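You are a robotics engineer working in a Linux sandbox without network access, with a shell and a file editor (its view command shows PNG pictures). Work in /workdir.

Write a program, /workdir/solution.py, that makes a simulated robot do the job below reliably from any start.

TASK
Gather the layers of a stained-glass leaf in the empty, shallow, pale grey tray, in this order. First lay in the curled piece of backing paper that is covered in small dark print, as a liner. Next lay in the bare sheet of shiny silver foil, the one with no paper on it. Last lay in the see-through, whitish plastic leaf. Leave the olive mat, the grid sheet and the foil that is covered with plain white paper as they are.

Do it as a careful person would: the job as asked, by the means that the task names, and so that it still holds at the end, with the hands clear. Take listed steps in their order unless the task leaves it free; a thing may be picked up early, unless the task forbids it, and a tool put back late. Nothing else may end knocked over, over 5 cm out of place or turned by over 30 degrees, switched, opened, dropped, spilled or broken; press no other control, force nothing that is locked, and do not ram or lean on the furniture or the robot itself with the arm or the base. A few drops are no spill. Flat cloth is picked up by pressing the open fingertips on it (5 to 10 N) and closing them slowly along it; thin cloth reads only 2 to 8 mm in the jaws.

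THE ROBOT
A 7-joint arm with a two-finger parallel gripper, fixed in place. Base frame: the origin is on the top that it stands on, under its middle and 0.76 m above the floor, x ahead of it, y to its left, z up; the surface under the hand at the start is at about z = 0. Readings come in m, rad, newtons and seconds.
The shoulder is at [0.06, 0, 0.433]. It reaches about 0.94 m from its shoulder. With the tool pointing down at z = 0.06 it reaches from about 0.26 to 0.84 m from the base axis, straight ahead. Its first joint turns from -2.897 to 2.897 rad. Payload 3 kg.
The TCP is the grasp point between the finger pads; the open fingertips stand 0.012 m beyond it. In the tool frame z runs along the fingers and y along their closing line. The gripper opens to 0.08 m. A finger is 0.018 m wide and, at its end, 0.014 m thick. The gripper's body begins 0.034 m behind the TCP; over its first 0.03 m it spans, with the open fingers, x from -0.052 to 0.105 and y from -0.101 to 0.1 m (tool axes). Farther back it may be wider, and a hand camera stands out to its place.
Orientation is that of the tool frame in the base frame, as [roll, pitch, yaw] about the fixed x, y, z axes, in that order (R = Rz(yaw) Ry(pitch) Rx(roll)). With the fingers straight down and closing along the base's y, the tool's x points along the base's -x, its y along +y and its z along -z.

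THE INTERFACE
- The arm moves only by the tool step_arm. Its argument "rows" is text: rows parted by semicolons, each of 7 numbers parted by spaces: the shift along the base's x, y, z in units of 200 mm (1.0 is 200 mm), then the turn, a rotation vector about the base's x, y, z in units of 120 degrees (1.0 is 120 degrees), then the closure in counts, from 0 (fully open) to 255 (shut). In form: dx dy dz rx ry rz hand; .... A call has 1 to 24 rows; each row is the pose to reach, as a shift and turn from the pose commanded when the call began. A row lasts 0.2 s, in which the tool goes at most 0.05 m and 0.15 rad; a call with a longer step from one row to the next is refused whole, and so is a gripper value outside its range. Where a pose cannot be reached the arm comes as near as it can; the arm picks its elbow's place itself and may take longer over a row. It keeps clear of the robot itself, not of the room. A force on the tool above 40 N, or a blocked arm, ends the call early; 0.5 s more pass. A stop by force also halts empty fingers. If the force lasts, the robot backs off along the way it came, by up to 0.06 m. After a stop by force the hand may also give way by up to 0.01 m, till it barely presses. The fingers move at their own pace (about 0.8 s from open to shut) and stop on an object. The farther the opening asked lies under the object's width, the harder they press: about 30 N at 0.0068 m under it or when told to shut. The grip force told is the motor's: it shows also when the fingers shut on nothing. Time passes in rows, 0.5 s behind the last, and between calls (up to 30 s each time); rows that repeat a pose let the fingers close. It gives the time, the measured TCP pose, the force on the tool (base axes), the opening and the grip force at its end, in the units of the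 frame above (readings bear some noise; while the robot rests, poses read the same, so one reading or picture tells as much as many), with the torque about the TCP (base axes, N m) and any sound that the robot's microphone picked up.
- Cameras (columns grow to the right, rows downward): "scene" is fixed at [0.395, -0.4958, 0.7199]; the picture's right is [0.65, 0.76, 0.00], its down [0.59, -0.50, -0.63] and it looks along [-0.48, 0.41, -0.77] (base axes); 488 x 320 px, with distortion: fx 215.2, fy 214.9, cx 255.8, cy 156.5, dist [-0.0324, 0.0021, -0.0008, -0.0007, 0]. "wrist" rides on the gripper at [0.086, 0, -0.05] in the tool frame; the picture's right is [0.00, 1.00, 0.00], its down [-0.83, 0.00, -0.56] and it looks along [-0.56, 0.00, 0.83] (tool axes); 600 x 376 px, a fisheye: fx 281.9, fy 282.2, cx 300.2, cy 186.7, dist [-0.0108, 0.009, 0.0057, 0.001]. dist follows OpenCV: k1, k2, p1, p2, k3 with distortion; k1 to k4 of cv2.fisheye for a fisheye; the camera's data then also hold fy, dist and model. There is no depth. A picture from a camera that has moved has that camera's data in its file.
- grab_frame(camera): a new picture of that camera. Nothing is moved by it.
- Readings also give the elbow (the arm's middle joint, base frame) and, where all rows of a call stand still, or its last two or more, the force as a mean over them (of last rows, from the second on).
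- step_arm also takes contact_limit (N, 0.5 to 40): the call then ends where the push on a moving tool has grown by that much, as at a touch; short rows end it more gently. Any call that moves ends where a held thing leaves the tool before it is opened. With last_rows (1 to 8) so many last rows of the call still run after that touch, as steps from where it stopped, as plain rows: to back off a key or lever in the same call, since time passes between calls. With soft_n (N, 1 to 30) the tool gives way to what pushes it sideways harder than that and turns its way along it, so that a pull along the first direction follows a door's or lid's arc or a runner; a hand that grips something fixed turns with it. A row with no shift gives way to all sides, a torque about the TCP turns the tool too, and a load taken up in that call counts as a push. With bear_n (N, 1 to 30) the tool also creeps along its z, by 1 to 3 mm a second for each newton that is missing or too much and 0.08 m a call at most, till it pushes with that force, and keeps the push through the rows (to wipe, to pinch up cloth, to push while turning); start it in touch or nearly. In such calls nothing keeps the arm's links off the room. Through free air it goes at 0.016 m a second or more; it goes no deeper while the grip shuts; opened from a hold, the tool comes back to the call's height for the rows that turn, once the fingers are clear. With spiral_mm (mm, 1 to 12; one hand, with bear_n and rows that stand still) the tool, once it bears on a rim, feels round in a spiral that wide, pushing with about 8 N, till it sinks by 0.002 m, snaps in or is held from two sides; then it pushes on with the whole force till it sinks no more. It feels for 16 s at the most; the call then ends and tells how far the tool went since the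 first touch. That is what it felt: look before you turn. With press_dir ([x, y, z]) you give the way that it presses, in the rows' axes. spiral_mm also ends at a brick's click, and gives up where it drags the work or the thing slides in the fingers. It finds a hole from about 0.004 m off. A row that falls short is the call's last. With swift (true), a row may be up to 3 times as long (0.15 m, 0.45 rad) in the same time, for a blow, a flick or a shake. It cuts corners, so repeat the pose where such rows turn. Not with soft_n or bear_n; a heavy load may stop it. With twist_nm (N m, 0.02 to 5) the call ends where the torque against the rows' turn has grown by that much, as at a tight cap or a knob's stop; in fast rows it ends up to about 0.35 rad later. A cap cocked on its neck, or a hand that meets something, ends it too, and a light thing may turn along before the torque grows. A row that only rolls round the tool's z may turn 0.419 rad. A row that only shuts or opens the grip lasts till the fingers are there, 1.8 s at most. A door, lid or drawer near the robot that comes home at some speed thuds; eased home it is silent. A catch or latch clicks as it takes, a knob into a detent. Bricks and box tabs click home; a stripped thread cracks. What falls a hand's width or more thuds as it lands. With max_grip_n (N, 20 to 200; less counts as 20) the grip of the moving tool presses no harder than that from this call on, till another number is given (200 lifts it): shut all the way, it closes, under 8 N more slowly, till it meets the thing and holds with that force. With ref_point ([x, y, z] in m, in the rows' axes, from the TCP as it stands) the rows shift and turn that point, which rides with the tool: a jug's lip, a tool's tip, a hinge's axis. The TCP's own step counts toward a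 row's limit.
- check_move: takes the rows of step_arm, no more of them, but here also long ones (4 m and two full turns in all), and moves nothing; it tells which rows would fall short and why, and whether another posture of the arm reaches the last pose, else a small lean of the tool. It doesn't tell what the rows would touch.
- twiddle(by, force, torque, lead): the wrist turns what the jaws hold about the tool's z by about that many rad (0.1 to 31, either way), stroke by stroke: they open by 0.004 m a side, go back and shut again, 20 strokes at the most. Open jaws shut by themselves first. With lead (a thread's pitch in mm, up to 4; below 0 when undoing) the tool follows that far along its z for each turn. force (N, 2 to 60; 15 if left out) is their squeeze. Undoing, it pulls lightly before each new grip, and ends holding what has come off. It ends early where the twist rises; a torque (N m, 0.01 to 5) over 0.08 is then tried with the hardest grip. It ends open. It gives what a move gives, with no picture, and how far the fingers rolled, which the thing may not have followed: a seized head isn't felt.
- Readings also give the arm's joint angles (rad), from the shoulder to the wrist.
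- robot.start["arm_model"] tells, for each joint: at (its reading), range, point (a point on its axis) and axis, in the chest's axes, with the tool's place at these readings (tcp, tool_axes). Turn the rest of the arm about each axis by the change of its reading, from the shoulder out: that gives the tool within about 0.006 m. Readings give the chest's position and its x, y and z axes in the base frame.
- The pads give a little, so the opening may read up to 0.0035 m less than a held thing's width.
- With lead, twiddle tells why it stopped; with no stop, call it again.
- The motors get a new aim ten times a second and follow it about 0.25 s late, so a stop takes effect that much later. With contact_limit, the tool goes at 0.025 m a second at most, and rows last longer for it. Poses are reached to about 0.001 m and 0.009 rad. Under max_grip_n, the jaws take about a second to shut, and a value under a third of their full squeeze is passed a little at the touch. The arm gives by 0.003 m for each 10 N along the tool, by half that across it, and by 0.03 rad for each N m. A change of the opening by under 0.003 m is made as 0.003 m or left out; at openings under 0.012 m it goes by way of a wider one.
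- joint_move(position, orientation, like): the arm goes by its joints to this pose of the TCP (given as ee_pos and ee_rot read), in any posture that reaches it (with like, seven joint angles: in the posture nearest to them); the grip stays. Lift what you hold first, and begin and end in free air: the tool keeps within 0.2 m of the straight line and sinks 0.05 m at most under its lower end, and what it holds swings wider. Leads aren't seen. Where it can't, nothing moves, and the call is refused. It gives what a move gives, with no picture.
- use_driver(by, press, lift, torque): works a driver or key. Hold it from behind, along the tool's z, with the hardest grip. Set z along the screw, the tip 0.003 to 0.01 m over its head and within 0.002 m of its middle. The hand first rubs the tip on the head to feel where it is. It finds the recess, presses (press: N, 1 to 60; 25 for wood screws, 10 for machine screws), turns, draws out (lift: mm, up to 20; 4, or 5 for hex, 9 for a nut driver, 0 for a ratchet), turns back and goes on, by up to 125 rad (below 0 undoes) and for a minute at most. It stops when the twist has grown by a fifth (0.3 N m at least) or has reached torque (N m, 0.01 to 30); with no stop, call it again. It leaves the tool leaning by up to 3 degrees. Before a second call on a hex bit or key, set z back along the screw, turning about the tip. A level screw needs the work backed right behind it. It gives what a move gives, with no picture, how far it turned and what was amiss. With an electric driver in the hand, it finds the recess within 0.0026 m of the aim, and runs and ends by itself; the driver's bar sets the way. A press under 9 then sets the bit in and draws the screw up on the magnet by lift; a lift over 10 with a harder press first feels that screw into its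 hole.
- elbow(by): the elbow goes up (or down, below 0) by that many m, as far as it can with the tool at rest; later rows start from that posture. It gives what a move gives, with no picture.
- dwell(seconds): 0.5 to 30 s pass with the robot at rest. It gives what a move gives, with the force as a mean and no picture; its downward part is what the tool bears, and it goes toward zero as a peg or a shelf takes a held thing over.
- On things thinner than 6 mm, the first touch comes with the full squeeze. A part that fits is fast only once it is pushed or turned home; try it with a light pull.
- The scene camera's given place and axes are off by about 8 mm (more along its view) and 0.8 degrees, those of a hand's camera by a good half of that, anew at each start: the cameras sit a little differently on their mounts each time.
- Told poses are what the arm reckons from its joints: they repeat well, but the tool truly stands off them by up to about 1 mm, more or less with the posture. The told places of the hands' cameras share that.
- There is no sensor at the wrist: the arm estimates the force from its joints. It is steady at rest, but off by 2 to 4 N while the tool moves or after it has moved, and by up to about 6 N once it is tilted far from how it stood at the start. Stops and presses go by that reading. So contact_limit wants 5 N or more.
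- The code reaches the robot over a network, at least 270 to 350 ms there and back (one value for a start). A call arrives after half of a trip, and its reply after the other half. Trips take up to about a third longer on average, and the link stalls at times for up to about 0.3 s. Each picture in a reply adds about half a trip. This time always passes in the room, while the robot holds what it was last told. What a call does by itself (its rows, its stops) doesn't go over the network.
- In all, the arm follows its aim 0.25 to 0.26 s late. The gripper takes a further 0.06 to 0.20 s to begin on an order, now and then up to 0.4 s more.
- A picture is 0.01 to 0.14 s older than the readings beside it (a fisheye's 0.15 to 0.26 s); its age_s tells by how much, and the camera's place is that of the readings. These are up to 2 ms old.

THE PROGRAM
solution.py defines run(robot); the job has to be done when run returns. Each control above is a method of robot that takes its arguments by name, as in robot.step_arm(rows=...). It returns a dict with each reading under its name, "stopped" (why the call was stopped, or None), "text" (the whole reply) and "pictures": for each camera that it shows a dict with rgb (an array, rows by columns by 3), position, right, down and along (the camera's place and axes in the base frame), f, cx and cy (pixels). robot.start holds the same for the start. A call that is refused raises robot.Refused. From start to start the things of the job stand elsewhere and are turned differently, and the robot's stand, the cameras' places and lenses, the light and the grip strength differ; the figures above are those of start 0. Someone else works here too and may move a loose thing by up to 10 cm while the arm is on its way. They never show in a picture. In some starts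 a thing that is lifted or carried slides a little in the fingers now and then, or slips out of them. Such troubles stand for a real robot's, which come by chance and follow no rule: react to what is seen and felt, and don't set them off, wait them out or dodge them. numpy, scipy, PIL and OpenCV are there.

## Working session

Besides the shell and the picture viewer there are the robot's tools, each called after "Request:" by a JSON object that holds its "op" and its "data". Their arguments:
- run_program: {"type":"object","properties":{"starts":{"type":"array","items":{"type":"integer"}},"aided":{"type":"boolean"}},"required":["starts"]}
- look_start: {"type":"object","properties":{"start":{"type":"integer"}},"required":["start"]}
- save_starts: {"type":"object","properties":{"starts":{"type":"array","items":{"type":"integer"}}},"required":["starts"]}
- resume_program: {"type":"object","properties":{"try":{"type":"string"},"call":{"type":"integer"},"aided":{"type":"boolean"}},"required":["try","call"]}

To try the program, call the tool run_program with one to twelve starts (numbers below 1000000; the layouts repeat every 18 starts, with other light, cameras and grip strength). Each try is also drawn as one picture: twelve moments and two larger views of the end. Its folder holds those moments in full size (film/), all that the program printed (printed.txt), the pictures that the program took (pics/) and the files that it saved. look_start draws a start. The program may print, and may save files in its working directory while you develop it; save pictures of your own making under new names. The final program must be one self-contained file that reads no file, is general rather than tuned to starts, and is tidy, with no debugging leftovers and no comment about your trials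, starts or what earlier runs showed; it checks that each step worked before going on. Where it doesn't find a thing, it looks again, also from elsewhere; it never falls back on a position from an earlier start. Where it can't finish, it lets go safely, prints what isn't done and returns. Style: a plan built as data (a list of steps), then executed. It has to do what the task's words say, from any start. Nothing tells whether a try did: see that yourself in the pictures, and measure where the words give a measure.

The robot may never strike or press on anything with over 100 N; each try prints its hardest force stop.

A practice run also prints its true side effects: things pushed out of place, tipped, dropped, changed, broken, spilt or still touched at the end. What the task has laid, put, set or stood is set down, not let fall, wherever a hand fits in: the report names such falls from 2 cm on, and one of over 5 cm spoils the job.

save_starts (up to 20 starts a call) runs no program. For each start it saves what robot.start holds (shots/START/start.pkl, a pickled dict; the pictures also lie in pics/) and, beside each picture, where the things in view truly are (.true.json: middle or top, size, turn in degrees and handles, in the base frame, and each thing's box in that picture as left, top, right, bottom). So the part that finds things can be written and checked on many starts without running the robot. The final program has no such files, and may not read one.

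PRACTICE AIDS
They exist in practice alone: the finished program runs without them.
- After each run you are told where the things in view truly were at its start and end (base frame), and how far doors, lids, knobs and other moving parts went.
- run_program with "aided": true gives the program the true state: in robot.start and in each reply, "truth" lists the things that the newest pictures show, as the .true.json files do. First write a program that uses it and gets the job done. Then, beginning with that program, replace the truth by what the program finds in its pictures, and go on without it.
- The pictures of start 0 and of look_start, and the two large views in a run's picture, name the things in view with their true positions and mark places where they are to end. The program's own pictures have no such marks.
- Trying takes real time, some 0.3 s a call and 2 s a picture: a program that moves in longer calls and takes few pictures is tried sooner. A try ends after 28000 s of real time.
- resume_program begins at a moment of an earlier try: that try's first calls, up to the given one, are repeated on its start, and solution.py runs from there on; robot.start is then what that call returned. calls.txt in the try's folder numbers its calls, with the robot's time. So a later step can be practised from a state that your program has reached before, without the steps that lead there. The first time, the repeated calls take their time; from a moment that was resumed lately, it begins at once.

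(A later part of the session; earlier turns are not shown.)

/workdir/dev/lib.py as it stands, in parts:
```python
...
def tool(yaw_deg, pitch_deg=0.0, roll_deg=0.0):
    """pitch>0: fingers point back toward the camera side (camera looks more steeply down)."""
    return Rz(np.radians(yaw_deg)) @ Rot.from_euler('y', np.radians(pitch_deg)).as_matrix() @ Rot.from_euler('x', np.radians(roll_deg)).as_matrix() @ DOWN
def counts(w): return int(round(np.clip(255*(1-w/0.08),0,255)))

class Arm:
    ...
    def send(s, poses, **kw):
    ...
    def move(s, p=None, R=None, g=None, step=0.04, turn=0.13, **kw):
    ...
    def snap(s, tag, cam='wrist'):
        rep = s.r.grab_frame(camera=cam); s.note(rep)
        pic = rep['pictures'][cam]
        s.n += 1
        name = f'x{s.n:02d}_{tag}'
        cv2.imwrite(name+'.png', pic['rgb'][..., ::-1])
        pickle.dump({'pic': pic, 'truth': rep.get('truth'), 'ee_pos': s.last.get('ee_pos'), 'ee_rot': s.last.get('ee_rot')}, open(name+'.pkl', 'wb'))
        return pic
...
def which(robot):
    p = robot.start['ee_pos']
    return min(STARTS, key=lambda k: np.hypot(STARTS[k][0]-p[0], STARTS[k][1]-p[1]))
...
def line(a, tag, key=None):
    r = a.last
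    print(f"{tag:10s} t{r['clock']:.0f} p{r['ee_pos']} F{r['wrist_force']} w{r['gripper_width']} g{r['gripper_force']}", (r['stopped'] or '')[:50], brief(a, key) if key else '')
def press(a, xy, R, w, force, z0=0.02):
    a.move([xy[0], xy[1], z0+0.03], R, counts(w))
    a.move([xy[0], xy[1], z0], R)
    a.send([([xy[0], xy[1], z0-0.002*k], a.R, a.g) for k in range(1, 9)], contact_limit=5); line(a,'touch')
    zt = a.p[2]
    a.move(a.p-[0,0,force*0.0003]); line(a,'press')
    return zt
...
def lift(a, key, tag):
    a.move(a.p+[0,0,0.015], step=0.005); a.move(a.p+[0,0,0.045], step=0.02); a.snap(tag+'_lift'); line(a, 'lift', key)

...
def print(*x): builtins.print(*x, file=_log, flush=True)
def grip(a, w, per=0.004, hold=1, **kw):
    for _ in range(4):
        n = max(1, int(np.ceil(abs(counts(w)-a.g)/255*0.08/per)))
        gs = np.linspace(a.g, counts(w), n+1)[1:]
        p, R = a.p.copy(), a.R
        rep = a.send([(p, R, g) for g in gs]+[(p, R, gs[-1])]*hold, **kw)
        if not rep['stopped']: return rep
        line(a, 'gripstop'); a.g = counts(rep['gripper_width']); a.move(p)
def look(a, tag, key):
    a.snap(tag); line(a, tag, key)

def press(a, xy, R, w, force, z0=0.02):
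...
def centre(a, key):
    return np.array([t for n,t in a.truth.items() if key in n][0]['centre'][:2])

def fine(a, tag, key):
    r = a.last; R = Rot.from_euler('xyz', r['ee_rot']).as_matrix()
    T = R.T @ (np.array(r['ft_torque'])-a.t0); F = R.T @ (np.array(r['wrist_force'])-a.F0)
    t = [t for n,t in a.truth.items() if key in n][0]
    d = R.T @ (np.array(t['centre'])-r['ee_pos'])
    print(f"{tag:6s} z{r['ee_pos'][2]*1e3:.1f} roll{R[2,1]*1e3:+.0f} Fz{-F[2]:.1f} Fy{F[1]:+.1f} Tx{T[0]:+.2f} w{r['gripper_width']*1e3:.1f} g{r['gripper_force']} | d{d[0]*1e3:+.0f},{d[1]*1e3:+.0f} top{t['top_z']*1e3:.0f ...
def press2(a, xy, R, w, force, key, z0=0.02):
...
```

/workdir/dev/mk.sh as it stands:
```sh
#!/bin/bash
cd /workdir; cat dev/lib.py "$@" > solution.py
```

View /tmp/m.png

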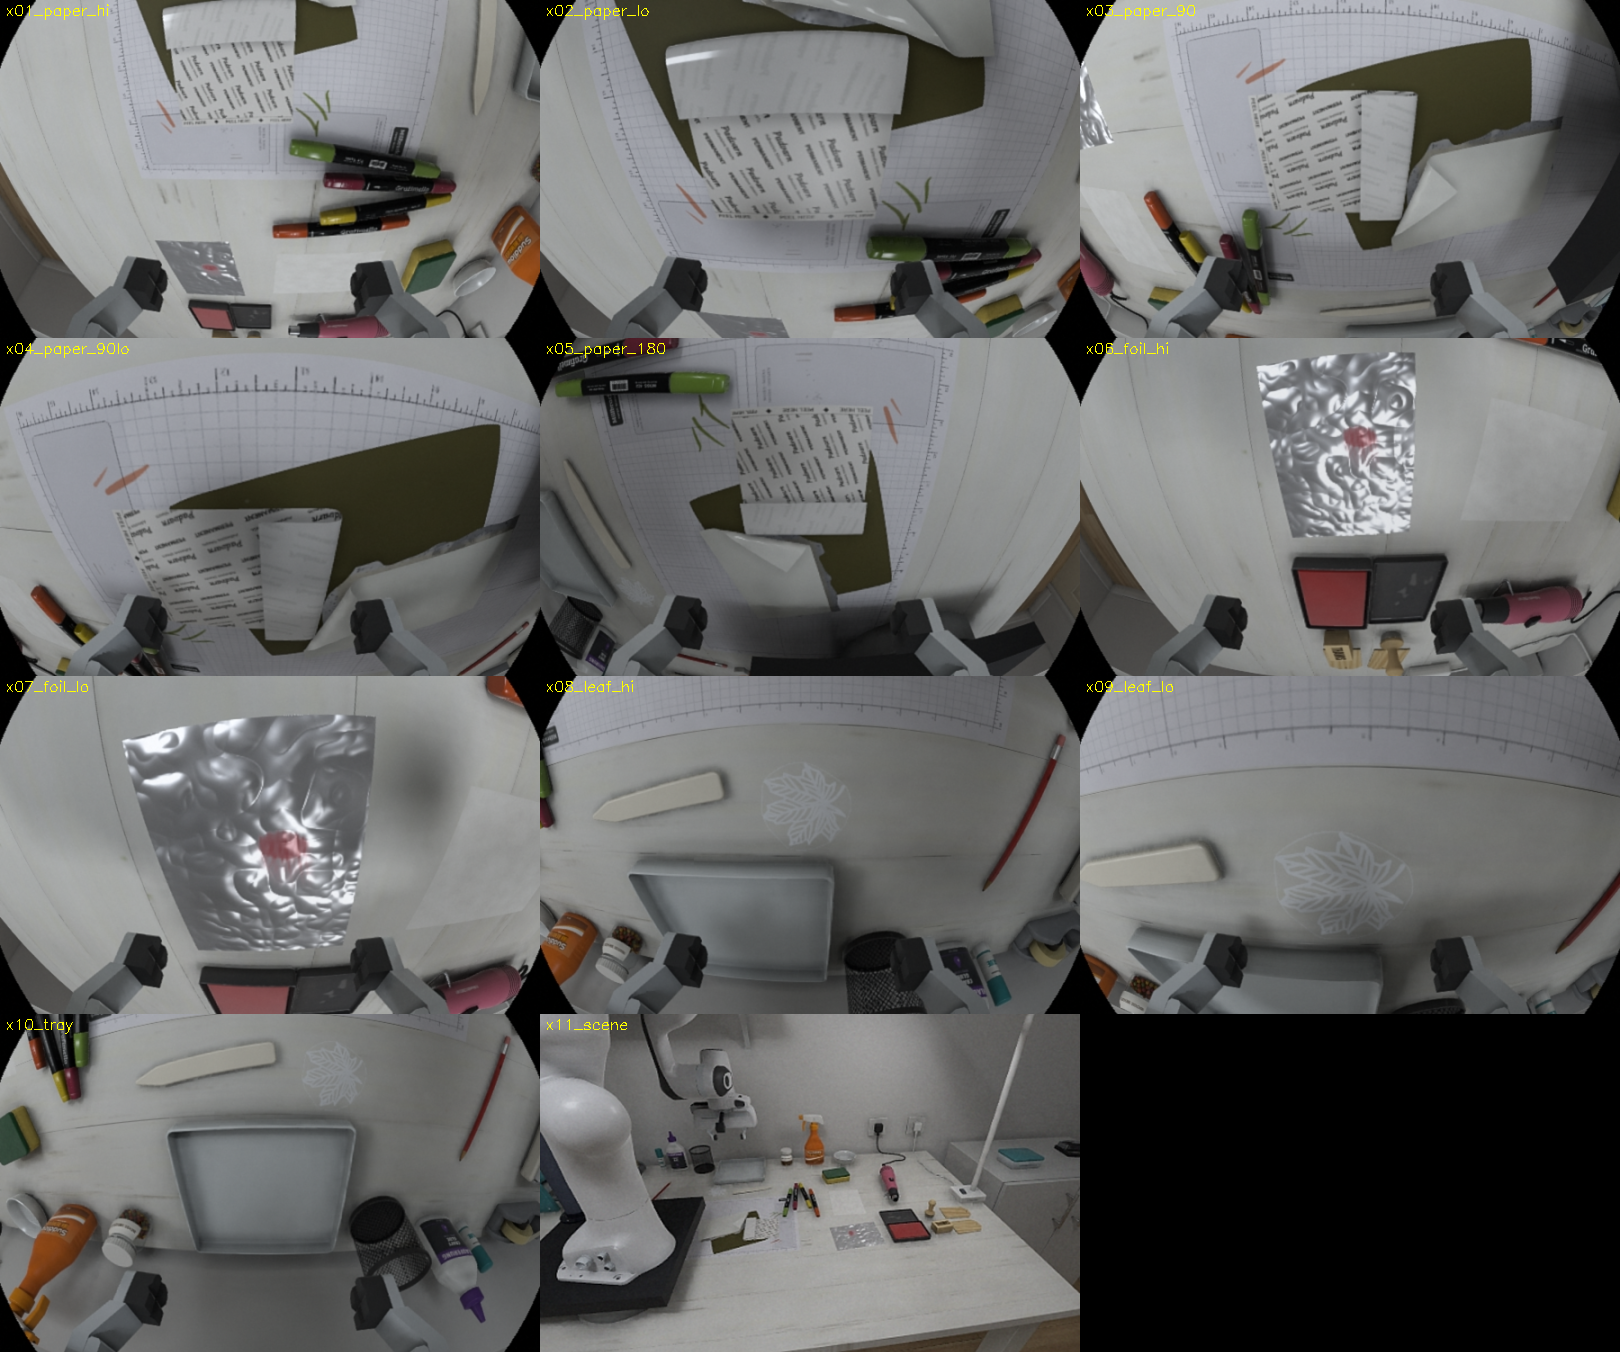

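```bash
cd /workdir; cat > dev/e7.py <<'E'
def T(a,key): return [t for n,t in a.truth.items() if key in n][0]
def unit(deg): return np.array([np.cos(np.radians(deg)), np.sin(np.radians(deg))])
def view(a, xy, yaw, z, tag, ahead=None):
    d = (z+0.05)*0.45-0.086 if ahead is None else ahead
    p = np.array(xy)-d*unit(yaw)
    a.move([p[0],p[1],z], tool(yaw)); a.send([(a.p,a.R,a.g)]); a.snap(tag)
def allst(a, tag):
    print(tag, f"t{a.last['clock']:.0f}", ' | '.join(f"{k} {T(a,k)['centre']} top{T(a,k).get('top_z')} o{T(a,k).get('lies_open')}" for k in ('printed','flat foil','acetate','marker tray') if any(k in n for n in a.truth)))
def turnto(a, p, yaw0, yaw1, step=0.04):
    p0 = a.p.copy(); n = int(max(1, np.ceil(np.linalg.norm(np.array(p)-p0)/step), np.ceil(abs(yaw1-yaw0)/7.5)))
    poses = [(p0+(np.array(p)-p0)*k/n, tool(yaw0+(yaw1-yaw0)*k/n), a.g) for k in range(1,n+1)]
    for i in range(0,n,22):
        rep = a.send(poses[i:i+22])
        if rep['stopped']: line(a,'STOP'); break
def run(robot):
    a = Arm(robot); k = which(robot); across_long = k % 2
    allst(a,'start')
    y0 = np.degrees(np.arctan2(-a.R[1,0], -a.R[0,0])); print('yaw0', y0)
    a.move([a.p[0],a.p[1],0.27])
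    turnto(a,[0.2,0.42,0.27], y0, 90); a.send([(a.p,a.R,a.g)]); a.snap('s1')
    turnto(a,[0.36,0.22,0.27], 90, 150); a.send([(a.p,a.R,a.g)]); a.snap('s2')
    turnto(a,[0.42,0.10,0.27], 150, 90); a.send([(a.p,a.R,a.g)]); a.snap('s3')
    turnto(a,[0.45,0.15,0.27], 90, 20); a.send([(a.p,a.R,a.g)]); a.snap('s4')
    allst(a,'survey')
    # paper
    c = centre(a,'printed')
    view(a, c, 90, 0.13, 'paper'); allst(a,'paperview')
    c = centre(a,'printed'); g = c+[-0.023,-0.030]
    a.move([g[0],g[1],0.06], tool(90), counts(0.055)); a.snap('paper_pre'); allst(a,'paperpre')
    c = centre(a,'printed'); g = c+[-0.023,-0.030]
    a.move([g[0],g[1],0.04]); a.move([g[0],g[1],0.019], step=0.01); grip(a, 0.006); line(a,'closed','printed')
    lift(a,'printed','paper'); a.move([g[0],g[1],0.10]); look(a,'paper_up','printed')
    t = T(a,'marker tray'); tc = np.array(t['centre'][:2]); ty = (t['yaw']+45)%90-45
    p = tc+0.028*unit(ty)-0.043*unit(ty+90)
    turnto(a,[p[0],p[1],0.10], 90, 180+ty); look(a,'paper_over','printed'); allst(a,'over')
    t = T(a,'marker tray'); tc = np.array(t['centre'][:2]); ty = (t['yaw']+45)%90-45
    p = tc+0.028*unit(ty)-0.043*unit(ty+90)
    a.move([p[0],p[1],0.06], tool(180+ty), step=0.015); a.move([p[0],p[1],0.021], step=0.01); line(a,'down','printed'); grip(a,0.048); line(a,'opened','printed'); lift(a,'printed','paper_rel')
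    a.move([p[0],p[1],0.15]); turnto(a,[tc[0],tc[1]-0.02,0.17],180+ty,90); a.snap('tray1'); allst(a,'paper done')
    # foil
    c = centre(a,'flat foil'); fy = 94 if across_long else 4
    turnto(a,[c[0]-0.01*unit(fy)[0],c[1]-0.01*unit(fy)[1],0.17],90,fy); a.snap('foil'); allst(a,'foilview')
    c = centre(a,'flat foil'); a.move([c[0],c[1],0.06], g=counts(0.066)); a.snap('foil_pre'); c = centre(a,'flat foil')
    press(a, c, tool(fy), 0.066, 6); grip(a,0); line(a,'closed','flat foil'); lift(a,'flat foil','foil')
    a.move([c[0],c[1],0.09])
    t = T(a,'marker tray'); tc = np.array(t['centre'][:2]); ty = (t['yaw']+45)%90-45
    p = tc+(0.02 if across_long else 0.005)*unit(ty+90)
    turnto(a,[p[0],p[1]-0.12,0.09],fy,90+ty); look(a,'foil_near','flat foil'); a.move([p[0],p[1],0.09]); look(a,'foil_over','flat foil')
    a.move([p[0],p[1],0.04], step=0.015); a.move([p[0],p[1],0.024], step=0.008); line(a,'low','flat foil'); f0=a.last['wrist_force'][2]
    a.send([([p[0],p[1],0.024-0.002*i], a.R, a.g) for i in range(1,7)], contact_limit=5); line(a,'touch','flat foil')
    for _ in range(2):
        err = 5-(a.last['wrist_force'][2]-f0)
        if abs(err)<1.5: break
        a.move(a.p-[0,0,err*0.0003]); line(a,'press')
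    grip(a,0.07); look(a,'foil_spread','flat foil'); lift(a,'flat foil','foil_rel')
    a.move([tc[0],tc[1]-0.02,0.17], tool(90)); a.snap('tray2'); allst(a,'foil done')
    # leaf
    c = centre(a,'acetate'); view(a,c,90,0.12,'leaf'); c = centre(a,'acetate')
    a.move([c[0],c[1],0.06], g=counts(0.058)); a.snap('leaf_pre'); allst(a,'leafpre')
    c = centre(a,'acetate')-[0.002,0]-0.008*tool(90)[:2,1]
    press2(a, c, tool(90,0,0.5), 0.058, 8, 'acetate')
    for w in np.arange(0.053, 0.027, -0.005):
        a.send([(a.p,a.R,counts(w))]*2); fine(a,'close','acetate')
    a.snap('leaf_closed')
    a.move(a.p+[0,0,0.01], step=0.003); a.move(a.p+[0,0,0.04], step=0.015); fine(a,'lift','acetate'); a.snap('leaf_lift')
    p = tc+0.012*unit(ty+90)
    a.move([p[0],p[1],0.065], tool(90), step=0.025); look(a,'leaf_over','acetate')
    a.move([p[0],p[1],0.032], step=0.01); look(a,'leaf_down','acetate'); grip(a,0.078,per=0.005); line(a,'opened','acetate')
    a.move([p[0],p[1],0.07], step=0.015); a.move([tc[0],tc[1]-0.02,0.17]); a.snap('tray3'); allst(a,'leaf done')
    for key in ('printed','flat foil','acetate'): print(key, T(a,key)['own_corners'])
E
dev/mk.sh dev/e7.py
```

```text
(no output)
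```

Request:
{"op": "run_program", "data": {"starts": [18,19,20,21,22,23,24,25], "aided": true}}

```text
start 18: the program ran to its end; ended at 156 s after 94 calls; force stops 0; side effects: none; picture: runs/010_start18/film.png
truly, at the start (base frame, m): printed backing paper middle [0.298, 0.165, 0.004], its own corners [[0.289, 0.118, 0.01], [0.357, 0.119, 0.001], [0.356, 0.213, 0.0], [0.287, 0.212, 0.01]], 77% lying open; marker tray middle [0.209, 0.519, 0.011], turned 175.0 degrees; flat foil piece middle [0.58, 0.1, 0.0], its own corners [[0.514, 0.045, 0.0], [0.653, 0.055, 0.0], [0.646, 0.155, 0.0], [0.507, 0.145, 0.0]], 100% lying open; uncolored acetate leaf middle [0.135, 0.402, 0.0], its own corners [[0.101, 0.393, 0.0], [0.145, 0.367, 0.0], [0.164, 0.41, 0.0], [0.127, 0.436, 0.0]], 100% lying open; marker middle [0.384, 0.274, 0.008], turned 5.0 degrees; marker middle [0.413, 0.308, 0.008], turned 176.0 degrees; fine tip cap middle [0.397, 0.35, 0.008], turned 28.0 degrees; brush tip cap middle [0.41, 0.263, 0.008], turned 176.0 degrees; marker middle [0.449, 0.31, 0.007], turned 9.0 degrees; brush tip cap middle [0.377, 0.229, 0.008], turned -23.0 degrees; fine tip cap middle [0.419, 0.385, 0.007], turned 176.0 degrees; fine tip cap middle [0.437, 0.386, 0.007], turned 9.0 degrees; brush tip cap middle [0.457, 0.265, 0.007], turned 9.0 degrees; fine tip cap middle [0.47, 0.338, 0.007], turned -176.0 degrees; marker middle [0.475, 0.261, 0.007], turned -176.0 degrees; bone folder middle [0.263, 0.39, 0.003], turned 8.0 degrees
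truly, at the end (base frame, m): printed backing paper middle [0.171, 0.509, 0.007], its own corners [[0.218, 0.481, 0.005], [0.218, 0.569, 0.004], [0.124, 0.569, 0.004], [0.127, 0.5, 0.005]], 78% lying open; marker tray middle [0.207, 0.521, 0.011], turned 173.0 degrees; flat foil piece middle [0.177, 0.547, 0.008], its own corners [[0.114, 0.507, 0.015], [0.231, 0.492, 0.006], [0.238, 0.591, 0.004], [0.128, 0.604, 0.004]], 95% lying open; uncolored acetate leaf middle [0.124, 0.407, 0.0], its own corners [[0.089, 0.403, 0.0], [0.129, 0.371, 0.0], [0.154, 0.41, 0.0], [0.121, 0.441, 0.0]], 100% lying open; bone folder middle [0.263, 0.39, 0.003], turned 8.0 degrees; pen pot middle [0.05, 0.585, 0.049], turned 0.0 degrees; lid middle [0.39, 0.59, 0.066], turned 0.0 degrees; bead jar middle [0.39, 0.59, 0.034], turned 0.0 degrees; alcohol spray bottle trigger middle [0.469, 0.59, 0.18], turned to -0.0 degrees (shut 0.0, open 20.0); fine tip cap middle [0.419, 0.385, 0.007], turned 176.0 degrees; fine tip cap middle [0.397, 0.35, 0.008], turned 131.0 degrees; glue bottle middle [-0.05, 0.6, 0.088], turned 0.0 degrees; fine tip cap middle [0.437, 0.386, 0.007], turned 9.0 degrees; marker middle [0.413, 0.308, 0.008], turned 176.0 degrees; marker middle [0.384, 0.274, 0.008], turned 172.0 degrees; alcohol spray bottle middle [0.5, 0.59, 0.112], turned 0.0 degrees
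truly, parts that move: alcohol spray bottle trigger turns from 0 (shut) to 20 (open) degrees: -0 at the start, -0 to -0 on the way, -0 at the end; heat tool switch turns from -12 (shut) to 12 (open) degrees: -12 at the start, -12 to -12 on the way, -12 at the end

start 19: the program ran to its end; ended at 145 s after 94 calls; force stops 0; side effects: none; picture: runs/010_start19/film.png
truly, at the start (base frame, m): printed backing paper middle [0.298, 0.115, 0.004], its own corners [[0.289, 0.068, 0.01], [0.357, 0.069, 0.001], [0.356, 0.163, 0.0], [0.287, 0.162, 0.01]], 77% lying open; marker tray middle [0.2, 0.505, 0.011], turned 94.0 degrees; flat foil piece middle [0.58, 0.05, 0.0], its own corners [[0.514, -0.005, 0.0], [0.653, 0.005, 0.0], [0.646, 0.105, 0.0], [0.507, 0.095, 0.0]], 100% lying open; uncolored acetate leaf middle [0.135, 0.352, 0.0], its own corners [[0.101, 0.343, 0.0], [0.145, 0.317, 0.0], [0.164, 0.36, 0.0], [0.127, 0.386, 0.0]], 100% lying open; glue bottle middle [-0.05, 0.55, 0.088], turned 0.0 degrees; pen pot middle [0.05, 0.535, 0.049], turned 0.0 degrees; glue stick middle [-0.12, 0.56, 0.049], turned 0.0 degrees; pencil middle [-0.07, 0.35, 0.004], turned 80.0 degrees; eraser middle [-0.12, 0.235, 0.006], turned 15.0 degrees; tape dispenser middle [-0.27, 0.545, 0.036], turned 0.0 degrees; embossing folder cover middle [-0.3, 0.372, 0.049], turned to -0.0 degrees (shut 0.0, open 99.0); press bed middle [-0.3, 0.375, 0.04], slid to 0.0 (shut 0.0, open 0.23); bone folder middle [0.263, 0.34, 0.003], turned 8.0 degrees; press roller middle [-0.415, 0.375, 0.071], turned to 0.0 degrees (shut 0.0, open 360.0)
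truly, at the end (base frame, m): printed backing paper middle [0.162, 0.487, 0.007], its own corners [[0.21, 0.46, 0.005], [0.205, 0.549, 0.004], [0.111, 0.544, 0.004], [0.119, 0.475, 0.004]], 77% lying open; marker tray middle [0.2, 0.505, 0.011], turned 94.0 degrees; flat foil piece middle [0.158, 0.524, 0.011], its own corners [[0.116, 0.48, 0.03], [0.203, 0.469, 0.007], [0.214, 0.568, 0.004], [0.111, 0.576, 0.01]], 81% lying open; uncolored acetate leaf middle [0.198, 0.515, 0.007], its own corners [[0.165, 0.505, 0.006], [0.209, 0.481, 0.007], [0.226, 0.524, 0.004], [0.188, 0.549, 0.007]], 100% lying open; pen pot middle [0.05, 0.535, 0.049], turned 0.0 degrees; lid middle [0.39, 0.54, 0.066], turned 0.0 degrees; bone folder middle [0.263, 0.34, 0.003], turned 8.0 degrees; bead jar middle [0.39, 0.54, 0.034], turned 0.0 degrees; alcohol spray bottle trigger middle [0.469, 0.54, 0.18], turned to -0.0 degrees (shut 0.0, open 20.0); glue bottle middle [-0.05, 0.55, 0.088], turned 0.0 degrees; fine tip cap middle [0.419, 0.335, 0.007], turned 176.0 degrees; fine tip cap middle [0.396, 0.3, 0.008], turned 114.0 degrees; fine tip cap middle [0.437, 0.336, 0.007], turned 9.0 degrees; alcohol spray bottle middle [0.5, 0.54, 0.112], turned 0.0 degrees; marker middle [0.413, 0.258, 0.008], turned 176.0 degrees; pencil middle [-0.07, 0.35, 0.004], turned 80.0 degrees
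truly, parts that move: embossing folder cover turns from 0 (shut) to 99 (open) degrees: -0 at the start, -0 to -0 on the way, -0 at the end; press bed slides from 0 (shut) to 230 (open) mm: 0 at the start, 0 to 0 on the way, 0 at the end; press roller turns from 0 (shut) to 360 (open) degrees: 0 at the start, 0 to 0 on the way, 0 at the end; alcohol spray bottle trigger turns from 0 (shut) to 20 (open) degrees: -0 at the start, -0 to -0 on the way, -0 at the end; heat tool switch turns from -12 (shut) to 12 (open) degrees: -12 at the start, -12 to -12 on the way, -12 at the end

start 20: the program ran to its end; ended at 150 s after 95 calls; force stops 0; side effects: none; picture: runs/010_start20/film.png
truly, at the start (base frame, m): printed backing paper middle [0.298, 0.165, 0.004], its own corners [[0.289, 0.118, 0.01], [0.357, 0.119, 0.001], [0.356, 0.213, 0.0], [0.287, 0.212, 0.01]], 77% lying open; marker tray middle [0.224, 0.564, 0.011], turned -170.0 degrees; flat foil piece middle [0.58, 0.1, 0.0], its own corners [[0.514, 0.045, 0.0], [0.653, 0.055, 0.0], [0.646, 0.155, 0.0], [0.507, 0.145, 0.0]], 100% lying open; uncolored acetate leaf middle [0.135, 0.402, 0.0], its own corners [[0.101, 0.393, 0.0], [0.145, 0.367, 0.0], [0.164, 0.41, 0.0], [0.127, 0.436, 0.0]], 100% lying open; alcohol spray bottle trigger middle [0.469, 0.59, 0.18], turned to -0.0 degrees (shut 0.0, open 20.0); lid middle [0.39, 0.59, 0.066], turned 0.0 degrees; bone folder middle [0.263, 0.39, 0.003], turned 8.0 degrees; bead jar middle [0.39, 0.59, 0.034], turned 0.0 degrees; fine tip cap middle [0.419, 0.385, 0.007], turned 176.0 degrees; fine tip cap middle [0.397, 0.35, 0.008], turned 28.0 degrees; fine tip cap middle [0.437, 0.386, 0.007], turned 9.0 degrees; alcohol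 spray bottle middle [0.5, 0.59, 0.112], turned 0.0 degrees; marker middle [0.413, 0.308, 0.008], turned 176.0 degrees; marker middle [0.384, 0.274, 0.008], turned 5.0 degrees; pen pot middle [0.05, 0.585, 0.049], turned 0.0 degrees; marker middle [0.449, 0.31, 0.007], turned 9.0 degrees
truly, at the end (base frame, m): printed backing paper middle [0.262, 0.552, 0.007], its own corners [[0.312, 0.55, 0.011], [0.289, 0.623, 0.004], [0.199, 0.595, 0.004], [0.221, 0.531, 0.013]], 77% lying open; marker tray middle [0.224, 0.564, 0.011], turned -170.0 degrees; flat foil piece middle [0.276, 0.582, 0.017], its own corners [[0.301, 0.541, 0.043], [0.302, 0.65, 0.004], [0.241, 0.636, 0.022], [0.253, 0.513, 0.026]], 58% lying open; uncolored acetate leaf middle [0.123, 0.402, 0.0], its own corners [[0.089, 0.392, 0.0], [0.134, 0.367, 0.0], [0.152, 0.411, 0.0], [0.113, 0.435, 0.0]], 100% lying open; lid middle [0.39, 0.59, 0.066], turned 0.0 degrees; pen pot middle [0.05, 0.585, 0.049], turned 0.0 degrees; bead jar middle [0.39, 0.59, 0.034], turned 0.0 degrees; bone folder middle [0.263, 0.39, 0.003], turned 8.0 degrees; alcohol spray bottle trigger middle [0.469, 0.59, 0.18], turned to -0.0 degrees (shut 0.0, open 20.0); glue bottle middle [-0.05, 0.6, 0.088], turned 0.0 degrees; fine tip cap middle [0.419, 0.385, 0.007], turned 176.0 degrees; alcohol spray bottle middle [0.5, 0.59, 0.112], turned 0.0 degrees; fine tip cap middle [0.397, 0.35, 0.008], turned 130.0 degrees; fine tip cap middle [0.437, 0.386, 0.007], turned 9.0 degrees; marker middle [0.413, 0.308, 0.008], turned 176.0 degrees; marker middle [0.384, 0.274, 0.008], turned 178.0 degrees
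truly, parts that move: alcohol spray bottle trigger turns from 0 (shut) to 20 (open) degrees: -0 at the start, -0 to -0 on the way, -0 at the end

start 21: the program ran to its end; ended at 147 s after 94 calls; force stops 1, the hardest at 40 N; side effects: none; picture: runs/010_start21/film.png
truly, at the start (base frame, m): printed backing paper middle [0.298, 0.165, 0.004], its own corners [[0.289, 0.118, 0.01], [0.357, 0.119, 0.001], [0.356, 0.213, 0.0], [0.287, 0.212, 0.01]], 77% lying open; marker tray middle [0.207, 0.527, 0.011], turned -175.0 degrees; flat foil piece middle [0.58, 0.1, 0.0], its own corners [[0.514, 0.045, 0.0], [0.653, 0.055, 0.0], [0.646, 0.155, 0.0], [0.507, 0.145, 0.0]], 100% lying open; uncolored acetate leaf middle [0.135, 0.402, 0.0], its own corners [[0.101, 0.393, 0.0], [0.145, 0.367, 0.0], [0.164, 0.41, 0.0], [0.127, 0.436, 0.0]], 100% lying open; pen pot middle [0.05, 0.585, 0.049], turned 0.0 degrees; bone folder middle [0.263, 0.39, 0.003], turned 8.0 degrees; glue bottle middle [-0.05, 0.6, 0.088], turned 0.0 degrees; lid middle [0.39, 0.59, 0.066], turned 0.0 degrees; pencil middle [-0.07, 0.4, 0.004], turned 80.0 degrees; bead jar middle [0.39, 0.59, 0.034], turned 0.0 degrees; fine tip cap middle [0.397, 0.35, 0.008], turned 28.0 degrees; grid paper sheet middle [0.198, 0.2, 0.0], its own corners [[-0.018, 0.06, 0.0], [0.414, 0.06, 0.0], [0.414, 0.34, 0.0], [-0.018, 0.34, 0.0]], 100% lying open; glue stick middle [-0.12, 0.61, 0.049], turned 0.0 degrees; alcohol spray bottle trigger middle [0.469, 0.59, 0.18], turned to -0.0 degrees (shut 0.0, open 20.0); white backing paper middle [0.191, 0.195, 0.003], its own corners [[0.13, 0.134, 0.001], [0.221, 0.18, 0.018], [0.257, 0.255, 0.007], [0.11, 0.222, 0.001]], 95%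 lying open; fine tip cap middle [0.419, 0.385, 0.007], turned 176.0 degrees
truly, at the end (base frame, m): printed backing paper middle [0.179, 0.515, 0.007], its own corners [[0.23, 0.495, 0.004], [0.213, 0.583, 0.004], [0.121, 0.565, 0.004], [0.137, 0.498, 0.004]], 78% lying open; marker tray middle [0.206, 0.533, 0.011], turned -177.0 degrees; flat foil piece middle [0.182, 0.554, 0.008], its own corners [[0.125, 0.5, 0.024], [0.253, 0.51, 0.009], [0.244, 0.609, 0.009], [0.111, 0.596, 0.014]], 100% lying open; uncolored acetate leaf middle [0.189, 0.535, 0.009], its own corners [[0.156, 0.524, 0.01], [0.201, 0.501, 0.008], [0.217, 0.545, 0.007], [0.178, 0.568, 0.009]], 100% lying open; bone folder middle [0.263, 0.39, 0.003], turned 8.0 degrees; pen pot middle [0.05, 0.585, 0.049], turned 0.0 degrees; lid middle [0.39, 0.59, 0.066], turned 0.0 degrees; bead jar middle [0.39, 0.59, 0.034], turned 0.0 degrees; alcohol spray bottle trigger middle [0.469, 0.59, 0.18], turned to -0.0 degrees (shut 0.0, open 20.0); fine tip cap middle [0.419, 0.385, 0.007], turned 176.0 degrees; glue bottle middle [-0.05, 0.6, 0.088], turned 0.0 degrees; fine tip cap middle [0.397, 0.35, 0.008], turned 85.0 degrees; fine tip cap middle [0.437, 0.386, 0.007], turned 9.0 degrees; marker middle [0.413, 0.308, 0.008], turned 176.0 degrees; alcohol spray bottle middle [0.5, 0.59, 0.112], turned 0.0 degrees; marker middle [0.384, 0.274, 0.008], turned 101.0 degrees
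truly, parts that move: alcohol spray bottle trigger turns from 0 (shut) to 20 (open) degrees: -0 at the start, -0 to -0 on the way, -0 at the end; heat tool switch turns from -12 (shut) to 12 (open) degrees: -12 at the start, -12 to -12 on the way, -12 at the end

start 22: the program crashed; ended at 82 s after 52 calls; force stops 0; side effects: none; picture: runs/010_start22/film.png
truly, at the start (base frame, m): printed backing paper middle [0.248, 0.165, 0.004], its own corners [[0.239, 0.118, 0.01], [0.307, 0.119, 0.001], [0.306, 0.213, 0.0], [0.237, 0.212, 0.01]], 77% lying open; marker tray middle [0.195, 0.565, 0.011], turned 175.0 degrees; flat foil piece middle [0.53, 0.1, 0.0], its own corners [[0.464, 0.045, 0.0], [0.603, 0.055, 0.0], [0.596, 0.155, 0.0], [0.457, 0.145, 0.0]], 100% lying open; uncolored acetate leaf middle [0.085, 0.402, 0.0], its own corners [[0.051, 0.393, 0.0], [0.095, 0.367, 0.0], [0.114, 0.41, 0.0], [0.077, 0.436, 0.0]], 100% lying open; alcohol spray bottle trigger middle [0.419, 0.59, 0.18], turned to -0.0 degrees (shut 0.0, open 20.0); lid middle [0.34, 0.59, 0.066], turned 0.0 degrees; bone folder middle [0.213, 0.39, 0.003], turned 8.0 degrees; bead jar middle [0.34, 0.59, 0.034], turned 0.0 degrees; fine tip cap middle [0.369, 0.385, 0.007], turned 176.0 degrees; fine tip cap middle [0.347, 0.35, 0.008], turned 28.0 degrees; alcohol spray bottle middle [0.45, 0.59, 0.112], turned 0.0 degrees; fine tip cap middle [0.387, 0.386, 0.007], turned 9.0 degrees; pen pot middle [0.0, 0.585, 0.049], turned 0.0 degrees; marker middle [0.363, 0.308, 0.008], turned 176.0 degrees; marker middle [0.334, 0.274, 0.008], turned 5.0 degrees; marker middle [0.399, 0.31, 0.007], turned 9.0 degrees
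truly, at the end (base frame, m): printed backing paper middle [0.248, 0.165, 0.004], its own corners [[0.239, 0.118, 0.01], [0.307, 0.119, 0.001], [0.306, 0.213, 0.0], [0.237, 0.212, 0.01]], 77% lying open; marker tray middle [0.195, 0.565, 0.011], turned 175.0 degrees; flat foil piece middle [0.53, 0.1, 0.0], its own corners [[0.464, 0.045, 0.0], [0.603, 0.055, 0.0], [0.596, 0.155, 0.0], [0.457, 0.145, 0.0]], 100% lying open; uncolored acetate leaf middle [0.085, 0.402, 0.0], its own corners [[0.051, 0.393, 0.0], [0.095, 0.367, 0.0], [0.114, 0.41, 0.0], [0.077, 0.436, 0.0]], 100% lying open; ink pad middle [0.68, 0.125, 0.008], turned 0.0 degrees; brush tip cap middle [0.428, 0.216, 0.007], turned -176.0 degrees; card with a powdered leaf middle [0.535, 0.275, 0.0], its own corners [[0.585, 0.199, 0.0], [0.59, 0.347, 0.0], [0.485, 0.351, 0.0], [0.48, 0.203, 0.0]], 100% lying open; marker middle [0.425, 0.261, 0.007], turned -176.0 degrees; brush tip cap middle [0.407, 0.265, 0.007], turned 9.0 degrees; brush tip cap middle [0.36, 0.263, 0.008], turned 176.0 degrees; brush tip cap middle [0.327, 0.229, 0.008], turned -23.0 degrees; felt ink dauber middle [0.78, 0.16, 0.032], turned 0.0 degrees; wood block stamp middle [0.785, 0.09, 0.014], turned 6.0 degrees; marker middle [0.399, 0.31, 0.007], turned 9.0 degrees; fine tip cap middle [0.42, 0.338, 0.007], turned -176.0 degrees; marker middle [0.334, 0.274, 0.008], turned 5.0 degrees
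truly, parts that move: alcohol spray bottle trigger turns from 0 (shut) to 20 (open) degrees: -0 at the start, -0 to -0 on the way, -0 at the end
Traceback (most recent call last):
  File "solution.py", line 187, in run
    turnto(a,[p[0],p[1]-0.12,0.09],fy,90+ty); look(a,'foil_near','flat foil'); a.move([p[0],p[1],0.09]); look(a,'foil_over','flat foil')
    ~~~~~~^^^^^^^^^^^^^^^^^^^^^^^^^^^^^^^^^^
  File "solution.py", line 152, in turnto
    rep = a.send(poses[i:i+22])
  File "solution.py", line 32, in send
    rep = s.r.step_arm(rows='; '.join(rows), **kw)
Refused: row 1 steps farther than a row can; nothing moved

start 23: the program ran to its end; ended at 150 s after 95 calls; force stops 0; side effects: none; picture: runs/010_start23/film.png
truly, at the start (base frame, m): printed backing paper middle [0.298, 0.165, 0.004], its own corners [[0.289, 0.118, 0.01], [0.357, 0.119, 0.001], [0.356, 0.213, 0.0], [0.287, 0.212, 0.01]], 77% lying open; marker tray middle [0.219, 0.528, 0.011], turned 170.0 degrees; flat foil piece middle [0.58, 0.1, 0.0], its own corners [[0.514, 0.045, 0.0], [0.653, 0.055, 0.0], [0.646, 0.155, 0.0], [0.507, 0.145, 0.0]], 100% lying open; uncolored acetate leaf middle [0.135, 0.402, 0.0], its own corners [[0.101, 0.393, 0.0], [0.145, 0.367, 0.0], [0.164, 0.41, 0.0], [0.127, 0.436, 0.0]], 100% lying open; alcohol spray bottle trigger middle [0.469, 0.59, 0.18], turned to -0.0 degrees (shut 0.0, open 20.0); fine tip cap middle [0.397, 0.35, 0.008], turned 28.0 degrees; fine tip cap middle [0.419, 0.385, 0.007], turned 176.0 degrees; bone folder middle [0.263, 0.39, 0.003], turned 8.0 degrees; marker middle [0.413, 0.308, 0.008], turned 176.0 degrees; fine tip cap middle [0.437, 0.386, 0.007], turned 9.0 degrees; marker middle [0.384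, 0.274, 0.008], turned 5.0 degrees; marker middle [0.449, 0.31, 0.007], turned 9.0 degrees; lid middle [0.39, 0.59, 0.066], turned 0.0 degrees; brush tip cap middle [0.41, 0.263, 0.008], turned 176.0 degrees; fine tip cap middle [0.47, 0.338, 0.007], turned -176.0 degrees; brush tip cap middle [0.377, 0.229, 0.008], turned -23.0 degrees
truly, at the end (base frame, m): printed backing paper middle [0.259, 0.509, 0.006], its own corners [[0.301, 0.477, 0.005], [0.317, 0.557, 0.004], [0.225, 0.577, 0.004], [0.213, 0.51, 0.004]], 78% lying open; marker tray middle [0.219, 0.528, 0.011], turned 170.0 degrees; flat foil piece middle [0.281, 0.532, 0.016], its own corners [[0.292, 0.465, 0.033], [0.329, 0.584, 0.028], [0.275, 0.603, 0.004], [0.24, 0.474, 0.017]], 59% lying open; uncolored acetate leaf middle [0.123, 0.402, 0.0], its own corners [[0.089, 0.393, 0.0], [0.133, 0.367, 0.0], [0.152, 0.41, 0.0], [0.114, 0.436, 0.0]], 100% lying open; bone folder middle [0.263, 0.39, 0.003], turned 8.0 degrees; lid middle [0.39, 0.59, 0.066], turned 0.0 degrees; pen pot middle [0.05, 0.585, 0.049], turned 0.0 degrees; bead jar middle [0.39, 0.59, 0.034], turned 0.0 degrees; alcohol spray bottle trigger middle [0.469, 0.59, 0.18], turned to -0.0 degrees (shut 0.0, open 20.0); fine tip cap middle [0.419, 0.385, 0.007], turned 176.0 degrees; fine tip cap middle [0.399, 0.35, 0.008], turned 71.0 degrees; fine tip cap middle [0.437, 0.386, 0.007], turned 9.0 degrees; glue bottle middle [-0.05, 0.6, 0.088], turned 0.0 degrees; alcohol spray bottle middle [0.5, 0.59, 0.112], turned 0.0 degrees; marker middle [0.413, 0.308, 0.008], turned 176.0 degrees; marker middle [0.382, 0.275, 0.008], turned -82.0 degrees
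truly, parts that move: alcohol spray bottle trigger turns from 0 (shut) to 20 (open) degrees: -0 at the start, -0 to -0 on the way, -0 at the end; heat tool switch turns from -12 (shut) to 12 (open) degrees: -12 at the start, -12 to -12 on the way, -12 at the end

start 24: the program ran to its end; ended at 151 s after 94 calls; force stops 0; side effects: none; picture: runs/010_start24/film.png
truly, at the start (base frame, m): printed backing paper middle [0.298, 0.165, 0.004], its own corners [[0.289, 0.118, 0.01], [0.357, 0.119, 0.001], [0.356, 0.213, 0.0], [0.287, 0.212, 0.01]], 77% lying open; marker tray middle [0.232, 0.519, 0.011], turned 9.0 degrees; flat foil piece middle [0.58, 0.1, 0.0], its own corners [[0.514, 0.045, 0.0], [0.653, 0.055, 0.0], [0.646, 0.155, 0.0], [0.507, 0.145, 0.0]], 100% lying open; uncolored acetate leaf middle [0.135, 0.402, 0.0], its own corners [[0.101, 0.393, 0.0], [0.145, 0.367, 0.0], [0.164, 0.41, 0.0], [0.127, 0.436, 0.0]], 100% lying open; pen pot middle [0.05, 0.585, 0.049], turned 0.0 degrees; pencil middle [-0.07, 0.4, 0.004], turned 80.0 degrees; glue bottle middle [-0.05, 0.6, 0.088], turned 0.0 degrees; bone folder middle [0.263, 0.39, 0.003], turned 8.0 degrees; white backing paper middle [0.191, 0.195, 0.003], its own corners [[0.13, 0.134, 0.001], [0.221, 0.18, 0.018], [0.257, 0.255, 0.007], [0.11, 0.222, 0.001]], 95% lying open; eraser middle [-0.12, 0.285, 0.006], turned 15.0 degrees; grid paper sheet middle [0.198, 0.2, 0.0], its own corners [[-0.018, 0.06, 0.0], [0.414, 0.06, 0.0], [0.414, 0.34, 0.0], [-0.018, 0.34, 0.0]], 100% lying open; crinkled foil piece middle [0.186, 0.184, 0.002], its own corners [[0.131, 0.123, 0.0], [0.243, 0.15, 0.004], [0.239, 0.244, 0.004], [0.115, 0.216, 0.001]], 100% lying open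; glue stick middle [-0.12, 0.61, 0.049], turned 0.0 degrees; silicone mat middle [0.233, 0.167, 0.001], its own corners [[0.184, 0.074, 0.001], [0.326, 0.118, 0.001], [0.283, 0.26, 0.001], [0.14, 0.216, 0.001]], 100% lying open; fine tip cap middle [0.397, 0.35, 0.008], turned 28.0 degrees; lid middle [0.39, 0.59, 0.066], turned 0.0 degrees
truly, at the end (base frame, m): printed backing paper middle [0.277, 0.513, 0.007], its own corners [[0.329, 0.515, 0.004], [0.289, 0.587, 0.004], [0.207, 0.542, 0.004], [0.241, 0.485, 0.011]], 78% lying open; marker tray middle [0.24, 0.522, 0.011], turned 11.0 degrees; flat foil piece middle [0.283, 0.536, 0.016], its own corners [[0.301, 0.485, 0.045], [0.318, 0.601, 0.004], [0.249, 0.6, 0.007], [0.256, 0.467, 0.019]], 68% lying open; uncolored acetate leaf middle [0.215, 0.527, 0.005], its own corners [[0.183, 0.514, 0.005], [0.229, 0.494, 0.005], [0.243, 0.539, 0.005], [0.202, 0.559, 0.004]], 100% lying open; bone folder middle [0.263, 0.39, 0.003], turned 8.0 degrees; lid middle [0.39, 0.59, 0.066], turned 0.0 degrees; bead jar middle [0.39, 0.59, 0.034], turned 0.0 degrees; pen pot middle [0.05, 0.585, 0.049], turned 0.0 degrees; alcohol spray bottle trigger middle [0.469, 0.59, 0.18], turned to -0.0 degrees (shut 0.0, open 20.0); fine tip cap middle [0.419, 0.385, 0.007], turned 176.0 degrees; fine tip cap middle [0.397, 0.35, 0.008], turned 82.0 degrees; fine tip cap middle [0.437, 0.386, 0.007], turned 9.0 degrees; alcohol spray bottle middle [0.5, 0.59, 0.112], turned 0.0 degrees; marker middle [0.413, 0.308, 0.008], turned 176.0 degrees; marker middle [0.384, 0.274, 0.008], turned 85.0 degrees; glue bottle middle [-0.05, 0.6, 0.088], turned 0.0 degrees
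truly, parts that move: alcohol spray bottle trigger turns from 0 (shut) to 20 (open) degrees: -0 at the start, -0 to -0 on the way, -0 at the end; heat tool switch turns from -12 (shut) to 12 (open) degrees: -12 at the start, -12 to -12 on the way, -12 at the end

start 25: the program ran to its end; ended at 151 s after 95 calls; force stops 0; side effects: none; picture: runs/010_start25/film.png
truly, at the start (base frame, m): printed backing paper middle [0.298, 0.165, 0.004], its own corners [[0.289, 0.118, 0.01], [0.357, 0.119, 0.001], [0.356, 0.213, 0.0], [0.287, 0.212, 0.01]], 77% lying open; marker tray middle [0.205, 0.537, 0.011], turned 1.0 degrees; flat foil piece middle [0.58, 0.1, 0.0], its own corners [[0.514, 0.045, 0.0], [0.653, 0.055, 0.0], [0.646, 0.155, 0.0], [0.507, 0.145, 0.0]], 100% lying open; uncolored acetate leaf middle [0.135, 0.402, 0.0], its own corners [[0.101, 0.393, 0.0], [0.145, 0.367, 0.0], [0.164, 0.41, 0.0], [0.127, 0.436, 0.0]], 100% lying open; brush tip cap middle [0.478, 0.216, 0.007], turned -176.0 degrees; marker middle [0.475, 0.261, 0.007], turned -176.0 degrees; brush tip cap middle [0.457, 0.265, 0.007], turned 9.0 degrees; brush tip cap middle [0.41, 0.263, 0.008], turned 176.0 degrees; marker middle [0.449, 0.31, 0.007], turned 9.0 degrees; brush tip cap middle [0.377, 0.229, 0.008], turned -23.0 degrees; fine tip cap middle [0.47, 0.338, 0.007], turned -176.0 degrees; card with a powdered leaf middle [0.585, 0.275, 0.0], its own corners [[0.635, 0.199, 0.0], [0.64, 0.347, 0.0], [0.535, 0.351, 0.0], [0.53, 0.203, 0.0]], 100% lying open; marker middle [0.384, 0.274, 0.008], turned 5.0 degrees; marker middle [0.413, 0.308, 0.008], turned 176.0 degrees; fine tip cap middle [0.397, 0.35, 0.008], turned 28.0 degrees; fine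 tip cap middle [0.437, 0.386, 0.007], turned 9.0 degrees
truly, at the end (base frame, m): printed backing paper middle [0.243, 0.526, 0.007], its own corners [[0.294, 0.518, 0.008], [0.277, 0.594, 0.004], [0.185, 0.575, 0.004], [0.201, 0.51, 0.011]], 77% lying open; marker tray middle [0.205, 0.537, 0.011], turned 1.0 degrees; flat foil piece middle [0.258, 0.544, 0.017], its own corners [[0.29, 0.484, 0.034], [0.296, 0.608, 0.014], [0.22, 0.608, 0.008], [0.231, 0.475, 0.021]], 68% lying open; uncolored acetate leaf middle [0.195, 0.549, 0.007], its own corners [[0.166, 0.532, 0.005], [0.213, 0.518, 0.009], [0.221, 0.563, 0.005], [0.179, 0.579, 0.007]], 100% lying open; pen pot middle [0.05, 0.585, 0.049], turned 0.0 degrees; bone folder middle [0.263, 0.39, 0.003], turned 8.0 degrees; lid middle [0.39, 0.59, 0.066], turned 0.0 degrees; bead jar middle [0.39, 0.59, 0.034], turned 0.0 degrees; alcohol spray bottle trigger middle [0.469, 0.59, 0.18], turned to -0.0 degrees (shut 0.0, open 20.0); glue bottle middle [-0.05, 0.6, 0.088], turned 0.0 degrees; fine tip cap middle [0.419, 0.385, 0.007], turned 176.0 degrees; fine tip cap middle [0.397, 0.35, 0.008], turned 70.0 degrees; fine tip cap middle [0.437, 0.386, 0.007], turned 9.0 degrees; alcohol spray bottle middle [0.5, 0.59, 0.112], turned 0.0 degrees; marker middle [0.413, 0.308, 0.008], turned 176.0 degrees; marker middle [0.384, 0.274, 0.008], turned 36.0 degrees
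truly, parts that move: alcohol spray bottle trigger turns from 0 (shut) to 20 (open) degrees: -0 at the start, -0 to -0 on the way, -0 at the end
```

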